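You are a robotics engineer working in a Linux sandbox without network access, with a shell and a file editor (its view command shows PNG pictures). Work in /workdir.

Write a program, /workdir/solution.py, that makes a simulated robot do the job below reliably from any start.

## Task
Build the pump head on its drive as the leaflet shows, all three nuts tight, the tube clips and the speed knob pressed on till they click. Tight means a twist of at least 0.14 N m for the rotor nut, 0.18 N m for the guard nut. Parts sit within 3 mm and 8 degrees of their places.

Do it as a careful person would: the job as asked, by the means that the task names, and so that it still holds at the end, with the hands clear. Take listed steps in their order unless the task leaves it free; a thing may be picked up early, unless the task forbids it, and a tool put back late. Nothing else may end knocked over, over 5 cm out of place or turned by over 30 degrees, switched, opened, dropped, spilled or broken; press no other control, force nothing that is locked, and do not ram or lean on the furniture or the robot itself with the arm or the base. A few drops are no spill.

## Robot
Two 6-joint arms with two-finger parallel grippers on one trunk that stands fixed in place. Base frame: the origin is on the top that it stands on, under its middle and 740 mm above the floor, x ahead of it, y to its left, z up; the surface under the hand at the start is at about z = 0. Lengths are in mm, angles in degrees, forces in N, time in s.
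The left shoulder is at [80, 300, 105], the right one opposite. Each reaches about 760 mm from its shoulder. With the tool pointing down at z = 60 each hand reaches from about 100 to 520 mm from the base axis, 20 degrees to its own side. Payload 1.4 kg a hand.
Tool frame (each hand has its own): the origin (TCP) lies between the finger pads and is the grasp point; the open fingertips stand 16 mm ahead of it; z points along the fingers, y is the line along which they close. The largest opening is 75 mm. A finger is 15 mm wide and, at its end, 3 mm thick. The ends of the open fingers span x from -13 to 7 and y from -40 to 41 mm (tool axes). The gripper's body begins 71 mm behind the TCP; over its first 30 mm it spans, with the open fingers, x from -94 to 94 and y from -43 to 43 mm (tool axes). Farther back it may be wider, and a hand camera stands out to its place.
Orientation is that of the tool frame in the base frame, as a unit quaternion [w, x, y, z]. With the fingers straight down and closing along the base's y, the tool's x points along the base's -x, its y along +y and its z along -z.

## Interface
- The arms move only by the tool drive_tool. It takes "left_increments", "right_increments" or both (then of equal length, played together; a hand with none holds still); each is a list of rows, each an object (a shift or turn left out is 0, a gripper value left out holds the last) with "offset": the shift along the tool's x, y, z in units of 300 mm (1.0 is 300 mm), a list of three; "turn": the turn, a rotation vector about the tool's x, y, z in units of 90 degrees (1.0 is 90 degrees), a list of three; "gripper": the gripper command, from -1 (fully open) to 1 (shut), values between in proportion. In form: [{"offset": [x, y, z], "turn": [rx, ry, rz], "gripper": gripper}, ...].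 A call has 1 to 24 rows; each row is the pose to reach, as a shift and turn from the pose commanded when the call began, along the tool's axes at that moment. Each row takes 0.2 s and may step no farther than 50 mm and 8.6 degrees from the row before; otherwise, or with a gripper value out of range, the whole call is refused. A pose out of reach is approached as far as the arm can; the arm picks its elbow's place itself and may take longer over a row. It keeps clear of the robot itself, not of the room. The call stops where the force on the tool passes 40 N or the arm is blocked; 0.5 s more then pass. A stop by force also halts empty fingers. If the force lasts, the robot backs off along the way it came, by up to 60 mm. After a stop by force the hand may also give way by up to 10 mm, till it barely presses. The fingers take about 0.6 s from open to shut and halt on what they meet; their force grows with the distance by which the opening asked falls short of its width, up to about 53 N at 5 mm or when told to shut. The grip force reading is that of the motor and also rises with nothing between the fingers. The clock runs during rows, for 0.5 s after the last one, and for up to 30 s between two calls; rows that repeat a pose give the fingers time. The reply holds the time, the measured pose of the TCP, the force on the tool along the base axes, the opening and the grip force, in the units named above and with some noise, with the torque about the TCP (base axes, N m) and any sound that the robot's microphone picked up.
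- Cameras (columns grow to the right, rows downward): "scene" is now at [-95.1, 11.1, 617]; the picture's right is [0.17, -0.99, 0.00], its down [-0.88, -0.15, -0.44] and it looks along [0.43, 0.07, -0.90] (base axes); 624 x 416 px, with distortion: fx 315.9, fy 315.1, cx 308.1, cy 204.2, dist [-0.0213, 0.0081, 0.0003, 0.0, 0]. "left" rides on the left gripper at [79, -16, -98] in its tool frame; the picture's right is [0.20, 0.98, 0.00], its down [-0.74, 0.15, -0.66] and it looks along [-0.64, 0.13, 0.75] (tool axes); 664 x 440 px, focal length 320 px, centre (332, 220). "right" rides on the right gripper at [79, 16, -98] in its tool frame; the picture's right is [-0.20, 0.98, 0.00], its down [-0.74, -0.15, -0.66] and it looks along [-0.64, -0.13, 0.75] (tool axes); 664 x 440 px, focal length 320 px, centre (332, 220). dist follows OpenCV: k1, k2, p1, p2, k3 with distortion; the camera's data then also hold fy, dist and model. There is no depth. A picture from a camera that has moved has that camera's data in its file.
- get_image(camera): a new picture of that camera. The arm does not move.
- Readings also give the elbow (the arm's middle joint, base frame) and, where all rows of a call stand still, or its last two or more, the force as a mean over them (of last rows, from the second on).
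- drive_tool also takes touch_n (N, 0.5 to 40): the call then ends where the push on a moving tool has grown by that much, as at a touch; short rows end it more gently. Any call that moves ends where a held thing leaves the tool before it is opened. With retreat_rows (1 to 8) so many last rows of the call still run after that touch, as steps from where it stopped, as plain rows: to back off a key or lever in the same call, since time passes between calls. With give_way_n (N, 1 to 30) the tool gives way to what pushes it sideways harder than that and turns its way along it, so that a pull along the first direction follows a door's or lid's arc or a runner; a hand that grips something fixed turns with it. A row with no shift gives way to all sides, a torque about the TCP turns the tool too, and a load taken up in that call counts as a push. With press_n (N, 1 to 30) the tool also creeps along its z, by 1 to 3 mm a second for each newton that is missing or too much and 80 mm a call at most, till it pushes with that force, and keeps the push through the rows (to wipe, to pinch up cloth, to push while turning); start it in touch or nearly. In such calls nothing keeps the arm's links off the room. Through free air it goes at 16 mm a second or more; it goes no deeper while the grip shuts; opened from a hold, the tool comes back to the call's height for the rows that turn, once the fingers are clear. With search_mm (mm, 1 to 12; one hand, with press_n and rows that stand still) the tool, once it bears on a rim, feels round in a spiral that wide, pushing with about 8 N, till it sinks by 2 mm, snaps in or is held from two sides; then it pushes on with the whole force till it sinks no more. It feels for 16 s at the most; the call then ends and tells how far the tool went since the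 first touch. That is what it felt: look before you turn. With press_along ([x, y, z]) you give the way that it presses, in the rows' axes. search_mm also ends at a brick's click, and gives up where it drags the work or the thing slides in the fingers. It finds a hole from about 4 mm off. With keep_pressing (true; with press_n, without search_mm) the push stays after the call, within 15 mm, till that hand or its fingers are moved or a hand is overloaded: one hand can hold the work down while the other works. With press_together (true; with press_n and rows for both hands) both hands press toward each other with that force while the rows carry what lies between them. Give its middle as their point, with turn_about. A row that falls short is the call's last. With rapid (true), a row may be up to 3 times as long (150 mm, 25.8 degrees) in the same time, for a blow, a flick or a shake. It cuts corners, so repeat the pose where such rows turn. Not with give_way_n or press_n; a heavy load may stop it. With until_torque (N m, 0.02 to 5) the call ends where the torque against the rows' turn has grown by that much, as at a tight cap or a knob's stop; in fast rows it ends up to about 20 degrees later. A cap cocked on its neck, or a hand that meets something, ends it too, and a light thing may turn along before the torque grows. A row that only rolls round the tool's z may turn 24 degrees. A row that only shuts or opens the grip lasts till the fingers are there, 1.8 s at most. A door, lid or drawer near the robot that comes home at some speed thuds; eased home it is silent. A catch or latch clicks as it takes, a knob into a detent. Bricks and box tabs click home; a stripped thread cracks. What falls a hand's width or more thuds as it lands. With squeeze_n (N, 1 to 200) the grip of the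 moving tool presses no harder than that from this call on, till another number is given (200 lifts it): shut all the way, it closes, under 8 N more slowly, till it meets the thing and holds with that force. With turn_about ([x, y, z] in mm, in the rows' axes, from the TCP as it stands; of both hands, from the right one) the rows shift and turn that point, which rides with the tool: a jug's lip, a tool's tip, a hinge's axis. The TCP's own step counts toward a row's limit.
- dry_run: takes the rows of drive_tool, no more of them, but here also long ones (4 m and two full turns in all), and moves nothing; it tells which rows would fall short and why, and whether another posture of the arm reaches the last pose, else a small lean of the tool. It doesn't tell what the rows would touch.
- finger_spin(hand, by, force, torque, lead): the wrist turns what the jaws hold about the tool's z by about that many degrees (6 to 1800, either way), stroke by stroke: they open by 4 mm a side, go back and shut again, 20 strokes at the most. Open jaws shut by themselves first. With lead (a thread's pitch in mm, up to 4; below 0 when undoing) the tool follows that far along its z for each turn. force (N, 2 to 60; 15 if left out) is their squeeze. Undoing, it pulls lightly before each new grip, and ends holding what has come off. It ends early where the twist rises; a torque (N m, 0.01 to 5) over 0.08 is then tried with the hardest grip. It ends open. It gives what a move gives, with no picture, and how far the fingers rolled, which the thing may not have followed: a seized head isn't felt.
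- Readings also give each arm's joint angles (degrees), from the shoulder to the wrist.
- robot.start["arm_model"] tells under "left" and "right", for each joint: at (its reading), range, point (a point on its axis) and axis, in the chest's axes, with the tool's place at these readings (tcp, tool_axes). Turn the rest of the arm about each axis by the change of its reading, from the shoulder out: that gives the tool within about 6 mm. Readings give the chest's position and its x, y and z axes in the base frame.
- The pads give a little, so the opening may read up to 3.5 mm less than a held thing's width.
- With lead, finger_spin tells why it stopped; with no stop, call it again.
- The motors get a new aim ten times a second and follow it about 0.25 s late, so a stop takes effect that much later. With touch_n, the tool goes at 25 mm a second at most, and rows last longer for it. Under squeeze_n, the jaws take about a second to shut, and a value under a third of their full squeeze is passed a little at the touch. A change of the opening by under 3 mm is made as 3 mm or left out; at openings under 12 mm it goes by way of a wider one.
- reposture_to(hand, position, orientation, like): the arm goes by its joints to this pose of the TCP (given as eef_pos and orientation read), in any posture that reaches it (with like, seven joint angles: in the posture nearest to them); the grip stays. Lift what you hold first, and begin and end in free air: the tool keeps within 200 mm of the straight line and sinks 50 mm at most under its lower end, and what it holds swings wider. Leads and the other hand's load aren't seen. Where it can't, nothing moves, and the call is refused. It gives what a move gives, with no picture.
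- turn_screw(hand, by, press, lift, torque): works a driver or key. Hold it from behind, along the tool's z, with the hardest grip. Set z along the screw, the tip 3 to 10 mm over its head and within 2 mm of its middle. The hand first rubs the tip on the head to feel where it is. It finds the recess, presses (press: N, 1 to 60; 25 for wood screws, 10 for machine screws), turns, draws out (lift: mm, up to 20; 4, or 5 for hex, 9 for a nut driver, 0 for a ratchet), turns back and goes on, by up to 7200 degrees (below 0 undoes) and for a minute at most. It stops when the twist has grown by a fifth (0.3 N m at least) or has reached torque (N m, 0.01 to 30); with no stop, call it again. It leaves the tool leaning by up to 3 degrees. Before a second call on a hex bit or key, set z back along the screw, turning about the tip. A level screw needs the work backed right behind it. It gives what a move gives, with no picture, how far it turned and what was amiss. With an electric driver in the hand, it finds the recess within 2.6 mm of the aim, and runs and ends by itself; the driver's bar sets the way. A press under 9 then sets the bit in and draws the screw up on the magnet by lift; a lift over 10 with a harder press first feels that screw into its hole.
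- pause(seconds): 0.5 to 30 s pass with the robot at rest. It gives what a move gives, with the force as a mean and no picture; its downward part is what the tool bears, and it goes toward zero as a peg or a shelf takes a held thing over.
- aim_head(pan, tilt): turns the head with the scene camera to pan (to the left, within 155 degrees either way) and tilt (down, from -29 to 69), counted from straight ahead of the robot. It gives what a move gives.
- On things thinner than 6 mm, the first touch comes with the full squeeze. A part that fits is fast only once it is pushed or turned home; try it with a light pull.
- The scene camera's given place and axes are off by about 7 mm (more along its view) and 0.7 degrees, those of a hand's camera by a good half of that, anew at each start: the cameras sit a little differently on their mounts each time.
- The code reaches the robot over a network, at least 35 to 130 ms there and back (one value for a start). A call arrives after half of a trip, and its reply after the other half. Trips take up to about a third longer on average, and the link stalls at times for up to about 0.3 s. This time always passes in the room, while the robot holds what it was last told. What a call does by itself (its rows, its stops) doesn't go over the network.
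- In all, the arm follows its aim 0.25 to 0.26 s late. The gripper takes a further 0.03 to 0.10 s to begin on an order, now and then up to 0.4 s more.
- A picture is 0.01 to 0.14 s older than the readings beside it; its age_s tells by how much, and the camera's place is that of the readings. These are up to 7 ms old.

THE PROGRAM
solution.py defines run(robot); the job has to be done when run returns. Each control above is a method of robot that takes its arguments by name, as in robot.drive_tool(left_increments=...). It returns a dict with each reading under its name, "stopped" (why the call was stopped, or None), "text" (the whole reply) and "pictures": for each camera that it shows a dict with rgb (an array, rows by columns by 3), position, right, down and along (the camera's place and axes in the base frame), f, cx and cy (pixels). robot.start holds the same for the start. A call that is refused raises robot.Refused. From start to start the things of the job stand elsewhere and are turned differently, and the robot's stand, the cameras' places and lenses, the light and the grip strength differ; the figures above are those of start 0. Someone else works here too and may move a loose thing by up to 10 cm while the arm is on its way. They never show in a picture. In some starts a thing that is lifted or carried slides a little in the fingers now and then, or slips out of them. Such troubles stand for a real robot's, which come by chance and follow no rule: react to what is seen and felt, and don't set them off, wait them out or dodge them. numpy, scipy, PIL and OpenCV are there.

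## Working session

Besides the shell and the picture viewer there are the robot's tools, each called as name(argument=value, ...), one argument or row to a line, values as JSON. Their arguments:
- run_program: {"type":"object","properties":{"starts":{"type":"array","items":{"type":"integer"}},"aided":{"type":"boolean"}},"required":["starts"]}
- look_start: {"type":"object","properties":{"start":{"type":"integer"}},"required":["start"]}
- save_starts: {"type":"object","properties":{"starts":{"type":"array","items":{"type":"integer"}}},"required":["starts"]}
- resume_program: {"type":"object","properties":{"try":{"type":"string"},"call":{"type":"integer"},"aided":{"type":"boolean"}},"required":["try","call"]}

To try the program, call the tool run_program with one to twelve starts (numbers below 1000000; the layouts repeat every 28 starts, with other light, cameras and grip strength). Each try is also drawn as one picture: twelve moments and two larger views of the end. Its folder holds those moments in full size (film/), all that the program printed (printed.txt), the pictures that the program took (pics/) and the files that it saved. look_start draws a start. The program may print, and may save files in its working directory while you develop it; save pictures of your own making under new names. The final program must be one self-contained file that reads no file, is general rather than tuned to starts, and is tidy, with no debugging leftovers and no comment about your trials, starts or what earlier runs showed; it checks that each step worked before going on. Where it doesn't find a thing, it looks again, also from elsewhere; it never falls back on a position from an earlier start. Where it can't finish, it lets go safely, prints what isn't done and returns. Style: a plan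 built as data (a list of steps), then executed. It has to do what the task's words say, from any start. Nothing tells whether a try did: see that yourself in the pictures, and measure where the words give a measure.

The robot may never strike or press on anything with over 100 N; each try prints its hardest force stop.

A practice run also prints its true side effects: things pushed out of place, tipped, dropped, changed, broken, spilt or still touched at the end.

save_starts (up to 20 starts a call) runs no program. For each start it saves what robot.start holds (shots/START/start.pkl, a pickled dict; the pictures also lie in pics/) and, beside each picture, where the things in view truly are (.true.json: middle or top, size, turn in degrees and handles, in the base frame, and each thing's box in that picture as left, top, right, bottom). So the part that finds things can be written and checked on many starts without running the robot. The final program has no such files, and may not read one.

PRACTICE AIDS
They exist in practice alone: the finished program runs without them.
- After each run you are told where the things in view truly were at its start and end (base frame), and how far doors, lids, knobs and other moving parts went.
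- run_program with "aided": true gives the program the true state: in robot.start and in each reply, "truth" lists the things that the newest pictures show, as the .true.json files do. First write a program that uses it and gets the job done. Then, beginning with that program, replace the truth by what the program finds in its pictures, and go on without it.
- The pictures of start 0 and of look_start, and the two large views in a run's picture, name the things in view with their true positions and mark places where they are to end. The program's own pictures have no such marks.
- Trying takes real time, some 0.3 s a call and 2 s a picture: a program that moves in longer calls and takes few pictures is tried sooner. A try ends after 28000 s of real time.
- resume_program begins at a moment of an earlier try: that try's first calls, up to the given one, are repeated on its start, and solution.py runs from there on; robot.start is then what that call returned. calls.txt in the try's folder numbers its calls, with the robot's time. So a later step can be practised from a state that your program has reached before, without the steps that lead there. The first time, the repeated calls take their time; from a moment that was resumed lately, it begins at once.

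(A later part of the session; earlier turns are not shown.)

```bash
cd /workdir/runs; for s in 99 100; do grep -v '   see\|   id\|   se\|closed in\|CHECK' 013_start$s/notes.txt | cut -c1-130 | head -62 | grep -v '^ '; echo; done
```

```text
[36 t55 p12] JUDGE leaflet(514,191,3) board(384,-156,93) rack(383,-361,90)
[39 t64 p13] leg right (26, (0, 0, 11), 10, 2) 27.7 7 0 [316.51   7.73  54.99]
[61 t92 p17] miss [-0.41 -0.86  0.71 -0.3  -0.05  0.17]
[66 t100 p18] miss [ 0.08 -0.59 -1.27 -0.06 -0.07  0.12]
[67 t101 p18] down 0 [-0.23 -0.99 -2.32 -0.05 -0.32  0.09] [-0.6, 1.7, 2.5]
[68 t104 p18] down 2 [-0.21  0.46 -2.57 -0.04 -0.68 -0.18] [-0.6, 0.3, 1.5]
[69 t107 p18] down 4 [-0.36 -1.04 -2.25  0.15 -0.87 -0.52] [-0.7, -0.2, 1.6]
[75 t116 p19] miss [ 0.33 -0.68  0.89 -0.29 -0.02 -0.06]
[79 t121 p20] miss [-0.56 -0.95  0.7  -0.29 -0.18  0.09]
[81 t124 p21] miss [-0.18 -0.09 -1.17 -0.14  0.05 -0.13]
[82 t125 p21] down 0 [ 0.21 -0.03 -2.44 -0.06 -0.36 -0.31] [1.3, 1.3, 4.1]
[83 t128 p21] down 2 [ 0.35  0.16 -2.56  0.   -0.51 -0.31] [0.1, -1.2, 2.4]
[84 t131 p21] down 4 [ 0.43  0.69 -2.52 -0.01 -0.61 -0.57] [-0.1, 0.0, 1.8]
[90 t140 p22] miss [ 1.02  0.51 -0.71  0.07 -0.24  0.2 ]
[94 t145 p23] miss [-0.26 -0.33 -1.13 -0.21  0.06  0.31]
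[95 t147 p23] down 0 [-1.54 -0.59 -2.55 -0.1  -0.37  0.06] [-1.6, -0.3, 2.0]
[96 t150 p23] down 2 [-1.36 -0.85 -2.41  0.05 -0.67 -0.28] [-0.4, 1.5, 2.3]
[97 t153 p23] down 4 [ 0.23 -0.78 -2.43  0.09 -0.92 -0.44] [0.9, -0.1, 2.3]
[101 t158 p24] miss [-0.24  0.08 -1.27  0.05 -0.09 -0.19]
[102 t159 p24] down 0 [ 0.58  0.41 -2.88  0.06 -0.28 -0.15] [0.9, 1.2, 3.6]
[103 t162 p24] down 2 [ 1.76  0.13 -3.53  0.06 -0.9  -0.15] [-0.9, -0.6, -0.5]
[104 t165 p24] down 4 [ 2.46  0.15 -7.55  0.12 -0.79 -0.41] [0.2, -0.3, 0.3]
[105 t166 p24] sink 3 [ 2.52  0.7   4.5   0.07 -0.9  -0.27] [1.7, 0.5, 0.0]
[108 t169 p25] misfit knob [ 1.35 -0.98  0.56]
[108 t169 p25] press with left 274 10 3.7
[125 t195 p27] pressed 8 [ 0.32 -0.3   1.25 -0.34 -0.3  -0.25] [-0.3, 0.4, 7.9] []
[126 t197 p27] pressed 14 [ 0.24 -0.42  0.41 -0.09 -0.39 -0.57] [-0.8, -0.7, 13.4] []
[127 t198 p27] REPLY drive_tool {'heard': 'snap'}
[127 t198 p27] pressed 19 [ 0.55  0.28 -1.33  0.32 -0.45 -0.49] [0.3, -0.6, 17.0] ['snap']
[130 t201 p28] misfit knob [ 1.28 -2.02  0.11]
[130 t201 p28] [([318.0, 5.0, 65.0], 171.0, 0)]
[135 t209 p29] leg right (20, (0, 0, 20), 120, 6) 75.6 7 0 [152.01 -34.5    7.8 ]
[151 t234 p31] set down [-0.17  1.36  1.21  0.18 -0.13  0.2 ] [-0.4, -1.1, 2.6]
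[156 t238 p32] leg right (20, (0, 0, 20), 70, 6) 42.2 7 0 [330.13 146.13  56.3 ]
[175 t264 p36] miss [ 0.12  0.43  0.63  0.5  -0.27 -0.16]
[176 t266 p36] down 0 [-0.68  1.86 -5.01  0.48  0.34 -0.36] [-0.7, 1.3, 0.2]
[177 t266 p36] sink -1 [-0.7   2.14  2.43  0.56  0.52 -0.38] [0.2, 0.9, 0.6]
[180 t269 p37] misfit blue clip [0.22 1.62 1.  ]
[180 t269 p37] press with left -42 10 2.0
[193 t288 p38] pressed 8 [-0.11  0.11  0.74  0.24 -0.2  -0.27] [0.9, 0.1, 7.0] []
[194 t289 p38] pressed 14 [-0.28  0.68 -0.48  0.6  -0.22 -0.36] [-0.2, 0.1, 13.3] []
[195 t291 p38] REPLY drive_tool {'heard': 'snap'}
[195 t291 p38] pressed 19 [ 0.11  1.27 -1.54  0.66 -0.36 -0.24] [-0.3, -0.7, 16.9] ['snap']
[198 t293 p39] misfit blue clip [0.06 0.05 1.49]
[198 t293 p39] [([332.0, 143.0, 72.0], 79.0, 0)]
[201 t297 p40] leg right (20, (0, 0, 20), 70, 6) 42.0 7 0 [320.69  95.05  56.3 ]
[222 t327 p44] miss [ 3.18 -0.01  0.29  0.14 -0.11 -0.35]
[227 t335 p45] miss [ 1.07  1.37 -0.32  0.02  0.04 -0.34]
[232 t342 p46] miss [-0.4   1.36  0.62  0.01 -0.16  0.01]
[234 t344 p47] miss [ 0.74  0.29 -0.04  0.06  0.09 -0.28]
[235 t346 p47] down 0 [ 0.07  1.83 -6.63  0.53  0.34 -0.34] [0.0, 0.6, 0.7]
[236 t347 p47] sink -1 [-0.1   1.47  2.19  0.54  0.25 -0.42] [-0.1, 0.5, 1.4]
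[239 t350 p48] misfit red clip [0.11 2.01 0.49]
[239 t350 p48] press with left -41 10 2.1
[249 t363 p49] pressed 8 [-0.62  0.49  0.32  0.22 -0.19 -0.2 ] [1.3, 0.1, 5.8] []
[250 t365 p49] pressed 14 [-1.2   1.38 -0.99  0.49  0.2  -0.33] [0.8, -1.3, 13.4] []
[251 t366 p49] REPLY drive_tool {'heard': 'snap'}
[251 t366 p49] pressed 19 [-0.11  1.16 -2.33  0.49 -0.16 -0.3 ] [0.0, -1.2, 18.3] ['snap']
[254 t369 p50] misfit red clip [0.06 0.22 0.98]
[254 t369 p50] [([323.0, 92.0, 72.0], 79.0, 0)]
[254 t369 p50] RSS 347
[254 t369 p50] END cpu 37

[37 t60 p12] JUDGE leaflet(509,-36,1) board(381,-281,90) rack(380,-473,90) TRACK:395,200y-15 GUARDNUT2:415,-343y0 KNOB:257,-142y0
[43 t71 p14] leg right (26, (0, 0, 11), 10, 2) 27.5 7 0 [ 321.33 -118.26   54.99]
[54 t82 p16] SETBACK the knob has slipped
[55 t83 p16] REPLY drive_tool {'stopped': 'stopped in row 1 (right hand): the held thing left the tool; the commanded pose is now 
[55 t83 p16] SETBACK the hand met something
[62 t97 p18] leg right (26, (0, 0, 11), 10, 2) 27.5 7 0 [ 320.63 -118.36   54.99]
[80 t119 p22] miss [ 0.79 -0.09 -0.83  0.26  0.27  0.11]
[84 t124 p23] miss [0.26 0.27 0.52 0.04 0.05 0.11]
[85 t126 p23] down 0 [-0.29 -0.08 -2.8  -0.42 -0.31 -0.06] [0.0, -0.1, 3.3]
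[86 t129 p23] down 2 [-0.06  0.13 -2.77 -0.31 -0.4  -0.3 ] [-1.1, 0.8, 2.8]
[87 t132 p23] down 4 [ 1.65 -0.48 -4.63 -0.86 -0.98 -0.34] [-0.5, 0.5, 1.0]
[88 t133 p23] sink 3 [ 1.54 -0.6   8.18 -0.86 -0.98 -0.34] [-0.4, -0.1, 1.9]
[91 t135 p24] misfit knob [ 1.21 -1.    0.66]
[91 t135 p24] press with right 374 10 3.8
[102 t150 p25] pressed 8 [-0.96 -0.31  1.41  0.31 -0.19 -0.06] [-0.7, -0.9, 7.9] []
[103 t151 p25] pressed 14 [-1.14 -0.71  0.63  0.29  0.03 -0.17] [-0.9, 0.6, 13.4] []
[104 t153 p25] REPLY drive_tool {'heard': 'snap'}
[104 t153 p25] pressed 19 [-1.44 -0.43 -0.56  0.28  0.03 -0.17] [-0.7, -0.7, 18.3] ['snap']
[107 t155 p26] misfit knob [ 0.77 -1.85  0.54]
[107 t155 p26] [([325.0, -112.0, 65.0], -34.0, 0)]
[110 t159 p27] leg right (20, (0, 0, 20), -60, 6) 74.3 7 0 [ 98.01 -76.5    7.8 ]
[124 t180 p29] set down [-1.1  -1.   -1.69  0.08  0.01  0.07] [-0.7, -0.2, 4.3]
[129 t184 p30] leg right (20, (0, 0, 20), 70, 6) 42.3 7 0 [309.38  20.08  56.3 ]
[150 t216 p34] miss [-1.08  0.52  1.82  0.02  0.33 -0.12]
[155 t224 p35] miss [ 0.08  1.92 -0.03  0.46  0.2  -0.11]
[160 t231 p36] miss [ 0.79  0.2  -2.67 -0.18 -0.17  0.13]
[165 t238 p37] miss [ 0.53 -0.05 -0.21  0.01  0.11  0.2 ]
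[166 t240 p37] down 0 [-0.73  1.15 -0.9   0.65  0.71 -0.34] [0.1, -0.2, 2.0]
[167 t243 p37] down 2 [ 0.14  1.75 -7.21  0.39  0.28 -0.55] [-0.2, 0.6, 0.2]
[168 t244 p37] sink -1 [ 0.15  1.58  1.63  0.39  0.25 -0.73] [0.6, -0.4, 0.6]
[171 t246 p38] misfit blue clip [0.2  1.65 0.92]
[171 t246 p38] press with left -31 10 2.1
[184 t264 p39] pressed 8 [-1.14  1.01  0.78 -0.35 -0.21 -0.48] [-0.8, -0.6, 7.7] []
[185 t266 p39] pressed 14 [-2.5   1.41 -0.76  0.22  0.1  -0.54] [0.5, 1.0, 13.5] []
[186 t268 p39] REPLY drive_tool {'heard': 'snap'}
[186 t268 p39] pressed 19 [-1.91  1.3  -2.15  0.19 -0.01 -0.54] [-0.2, 0.4, 17.2] ['snap']
[189 t270 p40] misfit blue clip [ 1.74 -2.21  2.32]
[189 t270 p40] [([313.0, 26.0, 72.0], 90.0, 0)]
[194 t277 p41] leg right (20, (0, 0, 20), -90, 2) 71.8 7 0 [123.99 -73.5    7.8 ]
[209 t298 p43] set down [-0.38  0.23  0.36  0.18  0.13  0.16] [-0.3, -0.7, 0.1]
[214 t301 p44] leg right (20, (0, 0, 20), 60, 6) 45.1 7 0 [308.92 -31.87  56.3 ]
[215 t301 p44] SETBACK there is no room for the arm where it is to go
[219 t305 p45] Traceback (most recent call last):
```

```bash
cd /workdir; cat src/j_carry.py src/g_space.py; sed -n 60,105p src/a_geometry.py
```

```text
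# ---------------------------------------------------------------- choosing grasps

Site = namedtuple("Site", "pose heights tipping cost")
Hold = namedtuple("Hold", "cost turn gap lean")
Leg = namedtuple("Leg", "arm grasp take put site")
LIFT = (0, 5, 20, 45)
LEG_COST = 25.0
LOWEST = np.array([(87, 0, -108, 19), (-84, 0, -46, 11), (4, 0, 12, 1.5), (-4, 0, 12, 1.5)])


def posture_costs(arm, poses, heights):
    """Costs of tool poses that are left straight upward, from the joints' room and the bench top alone."""
    room = joint_room(arm.solve(raised(poses[None], np.array([0, heights[-1]]).reshape((2,) + (1,) * (poses.ndim - 2))))).min(axis=0)
    above = (apply(poses, LOWEST[:, :3])[..., 2] - LOWEST[:, 3]).min(axis=-1)
    tilt = np.degrees(np.arctan2(-poses[..., 2, 0], -poses[..., 2, 2]))
    costs = np.maximum(16 - room, 0) ** 2 / 25 + ((tilt - 10) / 22) ** 2 + (np.degrees(poses[..., 2, 1]) / 8) ** 2
    return np.where((room > 4) & (above > 0.8) & (poses[..., 2, 2] < -0.3), costs, np.inf)


def crowding_costs(space, poses, heights, opening):
    room = space.room(space.arm.solve(raised(poses[None], np.array(heights, float)[:, None])), opening, far=10)
    costs = 12 * np.exp((0.8 - room[1:].min(axis=0)) / 2) + 3 * np.exp((0.8 - room[0]) / 1.5)
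    return np.where(room.min(axis=0) > 0.6, costs, np.inf)


def best_hold(space, site, turns, grasp_pose, width, gaps=(7, 3)):
    """The best of a thing's like turns for a grasp at a site, and how far the fingers can open there."""
    poses = site.pose @ turns @ grasp_pose
    costs = posture_costs(space.arm, poses, site.heights)
    some = np.argsort(costs)[:np.isfinite(costs).sum()]
    best = Hold(np.inf, None, 0, 0)
    for extra, gap_ in enumerate(gaps):
        some = some[costs[some] + 4 * extra < best.cost]
        if len(some):
            total = costs[some] + 4 * extra + crowding_costs(space, poses[some], site.heights, min(width + 2 * gap_, OPEN))
            if total.min() < best.cost:
                best = Hold(total.min(), turns[some[total.argmin()]], gap_, 0)
    return best


class CarryPlanner:
    """Finds the grasps that bring a thing from one site to another, by way of resting sites if need be."""

    def __init__(self, bench, thing, sites):
        self.kind, self.sites = thing.kind, sites
        self.spaces = [bench.space(arm, [thing], alone=True) for arm in bench.arms]
        grasps_ = self.kind.grasps
        self.own_costs = np.array([grasp.cost for grasp in grasps_], float)
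        poses = np.array([grasp.pose for grasp in grasps_])
        self.costs = np.array([[posture_costs(arm, site.pose @ self.kind.turns[:, None] @ poses, site.heights).min(axis=0)
                                for arm in bench.arms] for site in sites])
        self.extra = np.zeros(self.costs.shape)
        for arm, shunned in thing.shunned:
            distances, angles = gap(shunned, sites[0].pose @ self.kind.turns[:, None] @ poses)
            self.extra[0, bench.arms.index(arm)] += 12 * np.exp(-(distances / 6 + angles / 15).min(axis=0))
        self.costs += self.extra
        self.holds = {}
        index = {(tuple(apply(grasp.pose, (0, 10, 0)).round(2) - grasp.pose[:3, 3].round(2)), tuple(grasp.point),
                  round(norm(grasp.pose[:3, 3] - grasp.point)), grasp.tilt): i for i, grasp in enumerate(grasps_)}
        self.leaned = {lean: np.array([index.get(key[:3] + (wrap(key[3] + lean),), i) for key, i in index.items()])
                       for lean in (0, -10, 10, -20, 20, -30, 30)}

    def _put_costs(self):
        """For each site, arm and grasp the cost of letting go there, and the lean with which the thing is let go."""
        leans = np.array(list(self.leaned))
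        tipping = np.array([site.tipping for site in self.sites])[:, None, None]
        costs = np.array([np.where(abs(lean) <= tipping, self.costs[:, :, others] + abs(lean) / 5, np.inf)
                          for lean, others in self.leaned.items()])
        return costs.min(axis=0) + self.own_costs, leans[costs.argmin(axis=0)]

    def _check(self, key):
        site, arm, index = key
        grasp = self.kind.grasps[index]
        gaps = (3,) if site == len(self.sites) - 1 else (7, 3)
        self.holds[key] = best_hold(self.spaces[arm], self.sites[site], self.kind.turns, grasp.pose, grasp.width, gaps)
        self.costs[key] = self.holds[key].cost + self.extra[key]

    def first_leg(self):
        """The first leg of the cheapest way and that way's cost; clearances are checked only where it leads."""
        while True:
            put, leans = self._put_costs()
            count = len(self.sites)
            legs = (self.costs.reshape(count, 1, -1) + put.reshape(1, count, -1))
            weights = legs.min(axis=2) + LEG_COST + np.array([site.cost for site in self.sites])
            lengths, before = dijkstra(weights, indices=0, return_predecessors=True)
            if not np.isfinite(lengths[-1]):
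                return None, np.inf
            way = [count - 1]
            while way[0]:
                way.insert(0, before[way[0]])
            keys = []
            for source, target in zip(way, way[1:]):
                arm, index = np.unravel_index(legs[source, target].argmin(), put.shape[1:])
                lean = leans[target, arm, index]
                keys.append(((source, arm, index), (target, arm, self.leaned[lean][index]), lean))
            unchecked = [key for take, put_, _ in keys for key in (take, put_) if key not in self.holds]
            if not unchecked:
                take, put_, lean = keys[0]
                return Leg(self.spaces[take[1]].arm, take[2], self.holds[take], self.holds[put_]._replace(lean=lean),
                           self.sites[put_[0]]), lengths[-1]
            for key in unchecked:
                self._check(key)


def resting_sites(bench, thing):
    """Free places on the bench where a thing may be put down to be grasped afresh, in each way that it can rest."""
    floor = np.ones(GRID.shape[:2], np.uint8)
    for hull in hulls_of(bench.bodies([thing]) + [(ROBOT, np.eye(4))]):
        if hull[:, 2].min() < 100:
            cv2.fillConvexPoly(floor, cv2.convexHull(np.int32((hull - GRID[0, 0])[:, 1::-1] / CELL)), 0)
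    room = np.where(GRID[..., 0] > 110, CELL * cv2.distanceTransform(floor, cv2.DIST_L2, 5) - thing.shape.radius, 0)
    left, right = (norm(GRID - arm_base(hand) * (1, 1, 0), axis=-1) for hand in SIDE)
    sites = []
    for reaches in (left, right, np.maximum(left, right) - 90, np.maximum(left, right) - 90):
        costs = np.where(room > 12, np.abs(reaches - 270) / 15 + np.maximum(70 - room, 0) / 6, np.inf)
        if np.isfinite(costs.min()):
            spot = GRID[np.unravel_index(costs.argmin(), costs.shape)]
            room = np.where(norm(GRID - spot, axis=-1) < 60, 0, room)
            sites += [Site(shift(*spot) @ rot_z(yaw) @ resting(thing.shape, rest.turn), LIFT, rest.tipping, rest.cost)
                      for rest in thing.kind.rests if rest.cost is not None for yaw in np.arange(0, max(rest.period, 1), 30)]
    return sites


# ---------------------------------------------------------------- keeping clear

FAR = 40.0
TRAVEL_MARGIN = 12.0


def robot_shape():
    shape = Shape().column(0, 0, 57, 0, 14).column(0, 0, 48, 0, 35).column(0, 0, 36, 0, 150)
    for hand in SIDE:
        shape.column(*arm_base(hand)[:2], 58, 0, 140).block(*arm_base(hand)[:2], 76, 204, 0, 3)
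    return shape


ROBOT = robot_shape()
HEAD = Shape().column(0, 0, 50, 150, 560).block(-50, 0, 170, 170, 530, 700)


def ball_gaps(first, second):
    """The least gap between two sets of balls, for each of the first's leading indices."""
    distances = norm(first[..., :, None, :3] - second[..., None, :, :3], axis=-1)
    return (distances - first[..., :, None, 3] - second[..., None, :, 3]).min(axis=(-1, -2))


def body_balls(thing):
    """Small balls on a held thing's corners, in the tool's frame."""
    corners = thing.shape.corners
    corners = corners[np.unique((corners / 5).round(), axis=0, return_index=True)[1]]
    return np.c_[apply(thing.within_parent().pose, corners), np.full(len(corners), 1.5)]


class Space:
    """The bench with the solids on it and the other arm, as one arm has to keep clear of them."""

    def __init__(self, arm, bodies, other_balls):
        self.arm, self.other_balls = arm, other_balls
        self.bodies = []
        for shape, pose in bodies + [(ROBOT, np.eye(4)), (HEAD, np.eye(4))]:
            hulls = [apply(pose, hull) for hull in shape.hulls]
            low, high = np.array([hull.min(axis=0) for hull in hulls]), np.array([hull.max(axis=0) for hull in hulls])
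            self.bodies.append((moved_solids(shape.solids, pose).astype(np.float32), low, high))

    def clearance(self, balls, far=FAR):
        """The least gap between any of the balls and the bench or a solid, for each leading index."""
        flat = balls.reshape(-1, 4).astype(np.float32)
        gaps = np.minimum(flat[:, 2] - flat[:, 3], far)
        tops, bottoms = (flat[:, :3] + flat[:, 3:] + far).T.copy(), (flat[:, :3] - flat[:, 3:] - far).T.copy()
        for solids, low, high in self.bodies:
            near = np.flatnonzero(np.all((tops > low.min(axis=0)[:, None]) & (bottoms < high.max(axis=0)[:, None]), axis=0))
            for planes, solid_low, solid_high in zip(solids, low, high) if len(near) else ():
                some = near[np.all((tops[:, near] > solid_low[:, None]) & (bottoms[:, near] < solid_high[:, None]), axis=0)]
                beyond = np.maximum(flat[some, :3] @ planes[:, :3].T + planes[:, 3], -5).max(axis=1, initial=-5)
                boxed = norm(np.maximum(np.maximum(solid_low - flat[some, :3], flat[some, :3] - solid_high), 0), axis=1)
                gaps[some] = np.minimum(gaps[some], np.where(beyond > 0, np.maximum(beyond, boxed), beyond) - flat[some, 3])
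        return gaps.reshape(balls.shape[:-1]).min(axis=-1)

    def room(self, joints, opening, load=None, far=FAR):
        """The clearance of the arm at each set of joint angles; below zero where it can't be."""
        room = np.full(joints.shape[:-1], -50.0)
        fit = joint_room(joints) > 1.5
        for barred in self.arm.barred:
            fit &= np.abs(joints - barred).max(axis=-1) > 6
        if fit.any():
            hand, upper, forearm, wrist = self.arm.balls(joints[fit], opening, load)
            coarse = np.concatenate([hand[:, :2 * len(FINGER_BALLS):3], hand[:, hand[0, :, 3] > 12], wrist], axis=1)
            limits = [self.clearance(np.concatenate([hand, wrist, forearm, upper[:, 3:]], axis=1), far),
                      ball_gaps(coarse, upper) - 18, ball_gaps(np.concatenate([coarse, forearm], axis=1), self.other_balls) - 25]
            room[fit] = np.min(limits, axis=0)
        return room

    def route(self, goal, opening, load=None):
        """Joint angles to pass through from the present aim to the goal."""
        start, rng = self.arm.aim, np.random.default_rng(1)
        ends = np.array([start, goal])
        end_poses = self.arm.frames(ends)[6]
        end_room = self.room(ends, opening, load)
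        if end_room[1] < -3:
            raise Setback("there is no room for the arm where it is to go")

        def free(path):
            away = norm(self.arm.frames(path)[6][:, None, :3, 3] - end_poses[:, :3, 3], axis=-1)
            wanted = np.minimum((end_room - 1.5 + 0.25 * away).min(axis=1), TRAVEL_MARGIN)
            return self.room(path, opening, load, TRAVEL_MARGIN + 1) >= wanted

        lifted = [self.arm.solve(raised(end_poses, height)) for height in (30, 70, 120)]
        drawn_in = [ends + (0, -back, bend, -10, 0, 0) for back, bend in ((12, 0), (25, 10), (40, 25), (25, -15))]
        nodes = np.concatenate(lifted + drawn_in)
        for count in (0, 40, 200):
            middles = start + (goal - start) * rng.random((count, 1)) + (0, -15, 0, -15, 0, 0)
            nodes = np.concatenate([nodes, middles + rng.normal(size=(count, 6)) * (20, 15, 20, 20, 15, 30)])
            nodes = nodes[joint_room(nodes) > 2]
            nodes = nodes[free(nodes)] if len(nodes) else nodes
            way = self._shortest(np.concatenate([ends, nodes]), free)
            if way is not None:
                return way
        raise Setback("no free way was found for the arm")

    @staticmethod
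    def _shortest(nodes, free):
        """The shortest free way from the first node to the second, checking only the edges that it would use."""
        sweeps = norm((nodes[:, None] - nodes) * (7, 7, 6, 4, 3, 2.5), axis=-1)
        costs, checked = sweeps + 60, set()
        while len(checked) < 120:
            lengths, before = dijkstra(costs, indices=0, return_predecessors=True)
            if not np.isfinite(lengths[1]):
                return None
            way = [1]
            while way[0]:
                way.insert(0, before[way[0]])
            for edge in zip(way, way[1:]):
                if edge not in checked:
                    checked.add(edge)
                    if not free(np.linspace(*nodes[list(edge)], int(sweeps[edge] / 12) + 2)).all():
                        costs[edge] = np.inf
                        break
            else:
                return nodes[way[1:]]
        return None


def frame(axes, origin):
    pose = np.eye(4)
    pose[:3, :3], pose[:3, 3] = axes, origin
    return pose


def from_twist(twist):
    """The pose for a shift and a rotation vector."""
    return frame(Rotation.from_rotvec(twist[3:], degrees=True).as_matrix(), twist[:3])


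def to_twist(pose):
    turn = Rotation.from_matrix(pose[..., :3, :3]).as_rotvec(degrees=True)
    return np.concatenate([pose[..., :3, 3], turn], axis=-1)


def adjoint(pose):
    """Carries twists from a pose's own frame to the frame that it is given in."""
    axes, matrix = pose[:3, :3], np.zeros((6, 6))
    matrix[:3, :3] = matrix[3:, 3:] = axes
    matrix[:3, 3:] = np.radians(np.cross(pose[:3, 3], axes.T).T)
    return matrix


def apply(pose, points):
    return np.asarray(points, float) @ np.swapaxes(pose[..., :3, :3], -1, -2) + (
        pose[..., None, :3, 3] if pose.ndim > 2 else pose[:3, 3])


def blend(start, end, share):
    """The pose a share of the straight way from start to end."""
    return start @ from_twist(to_twist(inv(start) @ end) * share)


def gap(a, b):
    """Distance and angle between two poses."""
    twist = to_twist(inv(a) @ b)
    return norm(twist[..., :3], axis=-1), norm(twist[..., 3:], axis=-1)


def angle_between(a, b):
    return np.degrees(np.arccos(np.clip(np.sum(unit(a) * unit(b), axis=-1), -1, 1)))
```

```bash
cd /workdir; cat src/f_arm.py src/c_models.py
```

```text
# ---------------------------------------------------------------- the arms

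class Setback(Exception):
    """An action has not worked out and is to be tried afresh."""


OPEN = 75.0
ROW_STEP, ROW_TURN, ROWS = 46.0, 8.0, 24
PLAY = np.array([0.09, 0.07, 0.09, 0.12, 0.12, 0.15])
COMPLIANCE = np.array([0.72, 0.72, 0.72, 5.2, 5.2, 5.2])
PRELOAD = np.array([0.7, 1.0, 1.3, 1.2, 1.0, 1.0])


class Link:
    """The calls to the robot, and its newest readings."""

    def __init__(self, robot):
        self.robot, self.readings, self.sounds = robot, robot.start, []

    def call(self, name, **arguments):
        try:
            reply = getattr(self.robot, name)(**arguments)
        except self.robot.Refused as refusal:
            raise Setback(f"{name} was refused: {refusal}") from refusal
        if "left_eef_pos" in reply:
            self.readings = reply
        if reply.get("heard"):
            self.sounds.append(str(reply["heard"]))
        return reply

    def picture(self, camera):
        return Picture(self.call("get_image", camera=camera)["pictures"][camera])


def paced(poses, speed):
    """Shares of a path for rows that start and end gently."""
    distances, angles = gap(poses[:-1], poses[1:])
    effort = np.r_[0, np.cumsum(np.maximum(distances / ROW_STEP, angles / ROW_TURN) + 1e-6)]
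    steps = np.r_[0.5, np.ones(max(int(np.ceil(effort[-1] / speed - 0.9)), 0)), 0.4]
    return np.interp(np.cumsum(steps) / steps.sum() * effort[-1], effort, np.arange(len(poses)))


def along(path, places):
    return np.stack([np.interp(places, np.arange(len(path)), column) for column in np.transpose(path)], axis=-1)


class Arm:
    """One arm. Joint angles are those that it reads; poses are true ones, as far as the filter knows them."""

    def __init__(self, link, filter_, hand):
        self.link, self.filter, self.hand = link, filter_, hand
        self.offset = filter_.add([1.0, 1.0, 1.0, 2.5, 2.5, 2.5])
        self.flex = filter_.add([0, 0.03, 0.06, 0.1, 0.35, 0], [0, 0.04, 0.1, 0.17, 0.6, 0])
        self.base = filter_.add([7, 5, 4, 0.5, 0.5, 0.1])
        self.play = filter_.add(PLAY)
        self.mount = filter_.add([3, 3, 3, 0.4, 0.4, 0.4])
        self.given_mount = inv(self.read_pose()) @ Picture(link.readings["pictures"][hand]).given_pose
        self.command, self.lag = self.read_pose(), np.zeros(6)
        self.joints = joint_angles(hand, self.command)
        self.held = self.grasp = self.taken_at = None
        self.barred = []

    def reading(self, name):
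        return self.link.readings[f"{self.hand}_{name}"]

    def read_pose(self):
        w, x, y, z = self.reading("orientation")
        return frame(Rotation.from_quat([x, y, z, w]).as_matrix(), self.reading("eef_pos"))

    @property
    def opening(self):
        return float(self.reading("opening"))

    @property
    def aim(self):
        """The joint angles at which the present command would come to rest in free air."""
        return joint_angles(self.hand, self.command) + self.lag

    def _error(self, joints):
        mean = self.filter.mean
        return mean[self.offset] + mean[self.play] + mean[self.flex] * gravity_torques(joints)

    def _footing(self):
        base = shift(*arm_base(self.hand))
        return Estimate.exact(base) @ self.filter.twist(self.base) @ Estimate.exact(inv(base))

    def frames(self, joints):
        return self._footing().pose @ np.array(link_frames(self.hand, joints + self._error(joints)))

    def solve(self, poses):
        true = joint_angles(self.hand, inv(self._footing().pose) @ poses)
        return true - self._error(true - self._error(true))

    def locate(self):
        frames = link_frames(self.hand, self.joints + self._error(self.joints))
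        turns = np.array([adjoint(inv(frames[6]) @ frames[i])[:, 3 + JOINT_AXES[i]] for i in range(6)]).T
        slope = np.zeros((6, STATES))
        slope[:, self.offset] = slope[:, self.play] = turns
        slope[:, self.flex] = turns * gravity_torques(self.joints)
        return self._footing() @ Estimate(frames[6], slope)

    @property
    def pose(self):
        return self.frames(self.joints)[6]

    def lens(self):
        """The camera in the tool's frame."""
        return Estimate.exact(self.given_mount) @ self.filter.twist(self.mount)

    def camera(self):
        return self.locate() @ self.lens()

    def picture(self):
        picture = self.link.picture(self.hand)
        self.joints = joint_angles(self.hand, picture.given_pose @ inv(self.given_mount))
        return picture

    def balls(self, joints, opening, load=None):
        """Balls that fill the hand with its load, the wrist, and the forearm with the upper arm."""
        frames = self.frames(joints)
        hand = hand_balls(self.hand, opening)
        groups = [(6, hand if load is None else np.concatenate([hand, load]))] + list(LINK_BALLS.items())
        return [np.concatenate([apply(frames[link], balls[:, :3]),
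                                np.broadcast_to(balls[:, 3:], frames.shape[1:-2] + (len(balls), 1))], axis=-1)
                for link, balls in groups]

    def _increments(self, poses):
        return [{"offset": (twist[:3] / 300).tolist(), "turn": (twist[3:] / 90).tolist()}
                for twist in to_twist(inv(self.command) @ poses)]

    def admits(self, rows):
        """Asks the robot whether it would let the arm through these rows, and bars the first that it wouldn't."""
        rows = np.asarray(rows)[np.unique(np.linspace(0, len(rows) - 1, ROWS).round().astype(int))]
        increments = self._increments(tool_pose(self.hand, rows - self.lag))
        objection = re.search(r"\(row (\d+): the arm would meet", self.link.call("dry_run", **{f"{self.hand}_increments": increments})["text"])
        if objection:
            self.barred.append(rows[int(objection.group(1)) - 1])
        return not objection

    def play_rows(self, rows, opening=None, **options):
        """Runs rows of joint angles; tells whether all of them ran. A row that falls short is a setback."""
        poses = tool_pose(self.hand, np.asarray(rows) - self.lag)
        for first in range(0, len(poses), ROWS):
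            some = poses[first:first + ROWS]
            increments = self._increments(some)
            if opening is not None:
                increments[0]["gripper"] = float(np.clip(1 - 2 * opening / OPEN, -1, 1))
            reply = self.link.call("drive_tool", **{f"{self.hand}_increments": increments}, **options)
            before, self.command = self.joints, some[-1]
            self.joints = joint_angles(self.hand, self.read_pose())
            self.filter.fade(self.play, 0.95 * np.exp(-np.abs(self.joints - before).max() / 15), PLAY)
            short = any("out of reach" in key for key in reply)
            if short or reply["stopped"]:
                self.command, self.lag = self.read_pose(), np.zeros(6)
            if short:
                self.barred.append(self.joints)
                raise Setback("the arm fell short of a pose")
            if reply["stopped"]:
                return False
        return True

    def rows_through(self, waypoints, speed=1.0):
        """Rows from the present aim through joint angles, slowing down at each of them."""
        rows, start = [], self.aim
        for end in waypoints:
            path = np.linspace(start, end, 40)
            rows.extend(along(path, paced(tool_pose(self.hand, path), speed)))
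            start = end
        return rows

    def move(self, waypoints, opening=None, speed=1.0):
        if not self.play_rows(self.rows_through(waypoints, speed), opening):
            raise Setback("the arm met something on its way")

    def line_rows(self, goal, step):
        """Rows on the straight way from the present aim to a pose."""
        start = self.frames(self.aim)[6]
        distance, angle = gap(start, goal)
        count = int(max(distance / step, angle / (ROW_TURN * min(step / 15, 1)))) + 1
        rows = self.solve(np.array([blend(start, goal, (i + 1) / count) for i in range(count)]))
        if joint_room(rows).min() < 0:
            raise Setback("a straight move is out of the arm's reach")
        return rows

    def slide(self, goal, step=12.0, opening=None):
        if not self.play_rows(self.line_rows(goal, step), opening):
            raise Setback("the hand met something")

    def rise(self, height):
        """Goes straight up by a height, or by as much of it as is in reach."""
        poses = raised(self.pose, np.arange(3, height + 1, 3))
        in_reach = np.cumprod(joint_room(self.solve(poses)) > 1.5).sum()
        if in_reach:
            self.slide(poses[in_reach - 1], 12)

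    def pushing(self, poses, force):
        """The joint angles to aim at for the soft arm to stay at poses while it pushes down with a force."""
        joints = self.solve(poses)
        frames = link_frames(self.hand, joints)
        torques = [np.sum(np.cross(frames[6][..., :3, 3] - link[..., :3, 3], -1e-3 * force * UP) * link[..., :3, axis], axis=-1)
                   for link, axis in zip(frames, JOINT_AXES)]
        return joints + COMPLIANCE * np.stack(torques, axis=-1)

    def grip(self, opening, squeeze=200):
        self.play_rows([self.aim], opening, squeeze_n=squeeze)

    def settle(self, goal, point=(0, 0, 8), tolerance=0.5, tries=4):
        """Comes down onto a pose with the friction of every joint taken up the same way, and learns what is left."""
        joints, above = self.solve(np.array([goal, raised(goal, 7)]))
        rise = above - joints
        preload = np.where(rise < -0.15, -1, 1) * np.maximum(np.abs(rise), PRELOAD)
        if joint_room(joints) < 0:
            raise Setback("a pose is out of the arm's reach")
        for _ in range(tries):
            rows = self.rows_through([joints + preload], 0.5) + [joints + preload * share for share in (0.7, 0.45, 0.2, 0)]
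            if not self.play_rows(rows):
                raise Setback("the hand met something")
            miss = apply(self.pose, point) - apply(goal, point)
            good = norm(miss * (1, 1, 0.4)) < tolerance and gap(self.pose, goal)[1] < 1.5 * tolerance
            self.lag = self.lag + (self.joints - joints) * (1.0 if good else 0.85)
            if good:
                break
        return miss


# ---------------------------------------------------------------- the things, each in its own frame, foot at z = 0

QUARTERS = list(itertools.product((-1, 1), repeat=2))
DECK = 55.0
SHAFT, SHAFT_TOP, SQUARE_TOP = (-27.5, 10.0), 102.0, 79.0
POST_SPAN, POST_TOP = 64.2, 113.0
STUB, STUB_TOP = (84.8, -40.1), 68.0
SOCKET_SPAN, SOCKET_Y, SOCKET_TOP = 26.05, -52.2, 65.3
PIN_SPAN, PIN_TOP = 18.0, 34.0
ROLLER_SEAT = 8.0
ROTOR_BASE, HUB_TOP, PLATE_HEIGHT, TRACK_HEIGHT, GUARD_HEIGHT, PEG_LENGTH = 7.0, 26.0, 8.0, 37.0, 8.0, 9.0
BOARD_TOP, GUARD_REST = 14.0, 10.0


def drive_shape():
    shape, bevel = Shape(2.0), 3.5
    x, y, z = 112.5 - bevel, 70 - bevel, DECK - bevel
    shape.block(0, 0, 2 * x + bevel, 2 * y + bevel, 0, z + bevel / 2).block(0, 0, 2 * x, 2 * y, 0, DECK)
    for side in (1, -1):
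        shape.rounding((-x, side * y, z), (x, side * y, z), bevel, (0, side, 1), 47)
        shape.rounding((side * x, -y, z), (side * x, y, z), bevel, (side, 0, 1), 47)
        post, socket = (SHAFT[0] + side * POST_SPAN, SHAFT[1]), (SHAFT[0] + side * SOCKET_SPAN, SOCKET_Y)
        shape.rod(*post, 2.85, DECK, POST_TOP).circle(*post, POST_TOP, 2.3, 0.3)
        shape.box(*socket, 21.6, 17.5, DECK, SOCKET_TOP, foot_weight=1).rectangle(*socket, SOCKET_TOP, 10.5, 6.45)
    for i, j in QUARTERS:
        shape.rounding((i * x, j * y, bevel), (i * x, j * y, z), bevel, (i, j, 0), 47)
    shape.box(*SHAFT, 7.6, 7.6, DECK, SQUARE_TOP, 0.5, 0.3)
    shape.rod(*SHAFT, 2.85, SQUARE_TOP, SHAFT_TOP).circle(*SHAFT, SHAFT_TOP, 2.3, 0.3)
    shape.rod(*STUB, 2.9, DECK, STUB_TOP).circle(*STUB, STUB_TOP, 2.3, 0.3).circle(*STUB, DECK, 2.9, 0.3)
    return shape.rectangle(84.7, 30.1, DECK, 40, 20)


def rotor_shape():
    shape = Shape().box(0, 0, 50, 50, 0, ROTOR_BASE).box(0, 0, 13.5, 13.5, ROTOR_BASE, HUB_TOP)
    for i, j in QUARTERS:
        pin = (i * PIN_SPAN, j * PIN_SPAN)
        shape.rod(*pin, 2.48, ROTOR_BASE, PIN_TOP).circle(*pin, PIN_TOP, 2.0, 0.3)
    return shape.rectangle(0, 0, HUB_TOP, 9.1, 9.1)


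def plate_shape():
    shape = Shape().box(0, 0, 50, 50, 0.3, PLATE_HEIGHT - 0.3, foot_weight=1).circle(0, 0, PLATE_HEIGHT - 0.3, 3.4, 0.5)
    for i, j in QUARTERS:
        shape.circle(i * PIN_SPAN, j * PIN_SPAN, PLATE_HEIGHT - 0.3, 2.85, 0.5)
    return shape


def roller_shape():
    shape = Shape(1.2).rod(0, 0, 11, 0.4, 17.6)
    for z in (0.4, 17.6):
        shape.circle(0, 0, z, 11).circle(0, 0, z, 2.7)
    return shape


def nut_shape():
    shape = Shape(1.2).rod(0, 0, 13.3, 6, 16).rod(0, 0, 7.5, 0, 6).circle(0, 0, 0, 7.5).bored(16, True)
    return shape.circle(0, 0, 16, 13.3).circle(0, 0, 6, 13.3).circle(0, 0, 16, 3.35).circle(0, 0, 0, 3.35)


def knob_shape():
    shape = Shape(1.2).rod(0, 0, 13, 0, 18.3).column(0, 0, 11.7, 0, 19.6).bored(19.6, False)
    return shape.circle(0, 0, 19.6, 11.7, 0.5).circle(0, 0, 18.3, 13).circle(0, 0, 0, 13).circle(0, 0, 0, 3.2)


def clip_shape():
    width, depth, slot, floor, top = 19.8, 15.6, 6.0, 15.7, 30.0
    shape = Shape(1.2).box(0, 0, 9.8, 5.6, 0, PEG_LENGTH, foot_weight=1).block(0, 0, width, depth, PEG_LENGTH, floor)
    shape.rectangle(0, 0, PEG_LENGTH, width, depth)
    for side in (1, -1):
        prong = (side * (width + slot) / 4, 0, (width - slot) / 2, depth)
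        shape.block(*prong, floor, top).rectangle(*prong[:2], top, *prong[2:])
        shape.line((-slot / 2, side * depth / 2, floor), (slot / 2, side * depth / 2, floor))
    for i, j in QUARTERS:
        shape.line((i * width / 2, j * depth / 2, PEG_LENGTH), (i * width / 2, j * depth / 2, top))
        shape.line((i * slot / 2, j * depth / 2, floor), (i * slot / 2, j * depth / 2, top))
    return shape


def track_shape():
    shape, arc, inner, outer, top = Shape(2.0), (-39.7, 219.7), 39.9, 51.0, TRACK_HEIGHT - 0.2
    angles = np.linspace(*arc, 19)
    for i in range(18):
        shape.solid(np.concatenate([circle_points(0, 0, z, radius, angles[i:i + 2])
                                    for z in (0, top) for radius in (inner + 0.3, outer)]))
    for radius in (inner, outer):
        shape.circle(0, 0, top, radius, 1, arc).circle(0, 0, 0.2, radius, 0.6, arc)
    shape.rounding((0, 0, 0), (0, 0, top), outer, (0, 1, 0), 130)
    for end in arc:
        face = [circle_points(0, 0, z, radius, end) for z, radius in ((0, inner), (top, inner), (top, outer), (0, outer))]
        for i in range(4):
            shape.line(face[i - 1], face[i])
    for side, middle in ((1, 0), (-1, 180)):
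        x = side * POST_SPAN
        shape.rod(x, 0, 8.9, 0, top).block(side * 54, 0, 10, 10, 0, top).circle(x, 0, top, 3.6)
        shape.circle(x, 0, top, 8.9, 1, (middle - 145, middle + 145)).circle(x, 0, 0.2, 8.9, 0.6)
    return shape


def guard_shape():
    shape, top = Shape(2.0), GUARD_HEIGHT
    for side in (1, -1):
        shape.block(side * 47.6, 0, 60.8, 56, 0, top).block(0, side * 22.6, 40, 10.8, 0, top)
        shape.circle(side * POST_SPAN, 0, top, 3.4, 0.6)
    for i, j in QUARTERS:
        shape.line((i * 78, j * 28, 0), (i * 78, j * 28, top), 0.5)
    return shape.rectangle(0, 0, top, 156, 56).rectangle(0, 0, 0, 156, 56, 0.7).circle(0, 0, top, 17.1)


def leaflet_shape():
    face = np.array([(0, -210, 12), (0, 210, 12), (138, 210, 273), (138, -210, 273)], float)
    shape = Shape(6.0).solid(np.concatenate([face, face * (1, 1, 0)]))
    for i in range(4):
        shape.line(face[i - 1], face[i])
    return shape


def board_shape():
    shape = Shape(3.0).box(0, 0, 136, 184, 0, BOARD_TOP)
    for x, y in itertools.product((-46, 0, 46), (-69, -23, 23, 69)):
        shape.column(x, y, 2.5, BOARD_TOP, BOARD_TOP + 7)
    return shape


def rack_shape():
    shape = Shape(3.0).box(0, 0, 46, 196, 0, 30).block(0, 0, 19, 171, 30, 80)
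    for y in range(-76, 77, 38):
        shape.circle(0, y, 79, 7.5, 0.5).circle(0, y, 30, 8.5, 0.5)
    return shape


Grasp = namedtuple("Grasp", "pose width point tilt cost")
Rest = namedtuple("Rest", "turn period tipping cost")
Kind = namedtuple("Kind", "shape turns grasps rests squeeze colour")
ROUND = rot_z(np.arange(0, 360, 15))


def grasps(grips, tilts, depths):
    """Tool poses for grips (point, bearing, width, cost), with the point at each depth along the fingers."""
    return [Grasp(shift(*point) @ pointing(bearing, tilt) @ shift(0, 0, -depth), width, point, tilt, cost + depth_cost)
            for point, bearing, width, cost in grips for depth, depth_cost in depths for tilt in tilts]


def resting(shape, turn):
    """The pose of a turned shape that stands on z = 0 with its centre over the origin."""
    centre = apply(turn, shape.centre)
    return shift(-centre[0], -centre[1], -apply(turn, shape.corners)[:, 2].min()) @ turn


def part_kinds():
    steep, around = range(-20, 51, 10), range(-180, 180, 10)
    quarters, halves = rot_z([0, 90, 180, 270]), rot_z([0, 180])
    shallow, small = ((12.5, 1), (11, 0), (9.5, 0)), ((6, 0), (10, 2), (14, 6))
    upright, overturned, on_side = Rest(np.eye(4), 0, 30, 0), Rest(rot_y(180), 0, 30, 0), Rest(rot_y(90), 360, 20, 4)
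    wall = [(circle_points(0, 0, 26, 45.5, 90 + turn), turn + back, 11.1, abs(turn) / 12)
            for turn in (0, -20, 20, -40, 40) for back in (0, 180)]
    clip_grips = [((0, 0, 20), 90, 20, 0), ((0, 0, 20), 0, 16, 1)]
    end_on = [Grasp(shift(0, 0, 15) @ rot_x(90) @ pointing(0, tilt) @ shift(0, 0, -8), 30, (0, 0, 15), tilt, 5)
              for tilt in around]
    nut = (ROUND, grasps([((0, 0, 10), 0, 26.6, 0)], around, small),
           [upright._replace(tipping=20), overturned, on_side._replace(tipping=10), Rest(rot_y(43), 360, 0, None),
            Rest(rot_y(65), 360, 0, None)], 20)
    return {
        "rotor": Kind(rotor_shape(), quarters, grasps([((0, 0, 4.5), 0, 50, 0)], steep, shallow),
                      [Rest(np.eye(4), 90, 0, 0)], 35, "steel"),
        "plate": Kind(plate_shape(), quarters, grasps([((0, 0, 5), 0, 50, 0)], steep, shallow),
                      [Rest(np.eye(4), 90, 0, 0)], 30, "black"),
        "track": Kind(track_shape(), rot_z([0]), grasps(wall, steep, ((4, 0), (9, 2))), [Rest(np.eye(4), 360, 0, 0)], 45, "teal"),
        "guard": Kind(guard_shape(), halves, grasps([((x, 0, 4), 0, 56, abs(x) / 4) for x in (0, -15, 15)], steep,
                                                    ((7, 0), (10, 1), (13, 3))), [Rest(np.eye(4), 180, 0, 0)], 40, "orange"),
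        "roller": Kind(roller_shape(), np.concatenate([ROUND, ROUND @ shift(0, 0, 18) @ rot_y(180)]),
                       grasps([((0, 0, 10), 0, 22, 0)], around, small), [upright, on_side._replace(period=180)], 20, "white"),
        "brass nut": Kind(nut_shape(), *nut, "brass"),
        "black nut": Kind(nut_shape(), *nut, "black"),
        "knob": Kind(knob_shape(), ROUND, grasps([((0, 0, 11), 0, 26, 0)], around, small),
                     [upright, overturned, on_side], 25, "black"),
        **{f"{colour} clip": Kind(clip_shape(), halves, grasps(clip_grips, around, small) + end_on,
                                  [Rest(rot_x(90), 360, 20, 0), Rest(rot_y(90), 360, 20, 2), Rest(rot_x(180), 180, 0, None),
                                   Rest(np.eye(4), 180, 0, 8)], 25, colour) for colour in ("blue", "red")},
    }


KINDS = part_kinds()
KINDS.update({name: Kind(shape, None, [], [Rest(np.eye(4), period, 0, 0)], 0, colour) for name, shape, period, colour in (
    ("drive", drive_shape(), 360, "cream"), ("leaflet", leaflet_shape(), 360, "paper"),
    ("board", board_shape(), 180, "slate"), ("rack", rack_shape(), 180, "steel"))})

GUARD_STAND = Shape().block(0, 0, 90, 12, -GUARD_REST, 0).block(-45, 0, 14, 62, -GUARD_REST, 0).block(45, 0, 14, 62, -GUARD_REST, 0)
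FINGER_EDGES = (((-42.0, 1.55, -27.5), (-6.1, -0.4, 12.45)), ((-6.1, -0.4, 12.45), (6.4, -0.54, 12.9)),
                ((6.5, 2.5, 14.2), (6.3, 7.2, -10.9)), ((6.4, 7.9, -14.0), (6.4, 20.8, -44.4)))
FINGER_PIECES = (((-6.5, -0.5, 13), (6.5, -0.5, 13), (-6.5, 2.5, 14), (6.5, 2.5, 14),
                  (-29, 1, -13), (6.5, 1, -13), (-29, 7.5, -13), (6.5, 7.5, -13)),
                 ((-29, 1, -13), (6.5, 1, -13), (-29, 7.5, -13), (6.5, 7.5, -13),
                  (-66, 3, -54), (6.5, 3, -54), (-66, 25, -54), (6.5, 25, -54)))


@lru_cache(maxsize=64)
def gripper_shape(opening):
    """What the hand's own camera sees of it, in the tool's frame."""
    shape = Shape().block(-44, 0, 104, 150, -90, -52)
    for side in (1, -1):
        for piece in FINGER_PIECES:
            shape.solid((np.array(piece) + (0, opening / 2, 0)) * (1, side, 1))
        for edge in FINGER_EDGES:
            shape.line(*(np.array(edge) + (0, opening / 2, 0)) * (1, side, 1))
    return shape


def finger_balls():
    """Balls (x, y, z, radius) that fill the finger on the +y side when the hand is shut."""
    balls = []
    for z in (13.5, 10.5, 7, 3, -1.5, -6.5, -12, -19, -27, -36, -46):
        inner, outer = np.interp(z, (-54, 13), (3, -0.5)), np.interp(z, (-54, -13, 14), (25, 7.5, 2.5))
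        radius = (outer - inner) / 2
        far = np.interp(z - radius / 2, (-55, -33, 14), (-96, -49, -6.5))
        count = int((6.5 - far) / (2 * radius + 1)) + 1
        balls += [(x, inner + radius, z, radius) for x in np.linspace(far + radius, 6.8 - radius, count)]
    return np.array(balls)


FINGER_BALLS = finger_balls()
PALM_BALLS = np.array([(x, y, -70, 19) for x in (-80, -56, -32, -8) for y in (-30, 0, 30)]
                      + [(-44, 0, z, 36) for z in (-105, -135, -165)] + [(-85, 0, -100, 20)])
CAMERA_BALLS = np.array([(87, -18, -108, 19), (60, -15, -119, 8), (40, -12, -120, 8), (20, -9, -121, 8)])
LINK_BALLS = {1: np.array([(0, 0, z, 48) for z in (20, 70, 120, 170, 220, 264)]),
              2: np.array([(x, 0, 60, 40) for x in (40, 90, 140, 190, 245)]),
              3: np.array([(0, 0, -35, 40), (60, 0, -72, 38)])}


def hand_balls(hand, opening):
    fingers = FINGER_BALLS + (0, opening / 2, 0, 0)
    return np.concatenate([fingers, fingers * (1, -1, 1, 1), PALM_BALLS, CAMERA_BALLS * (1, SIDE[hand], 1, 1)])
```

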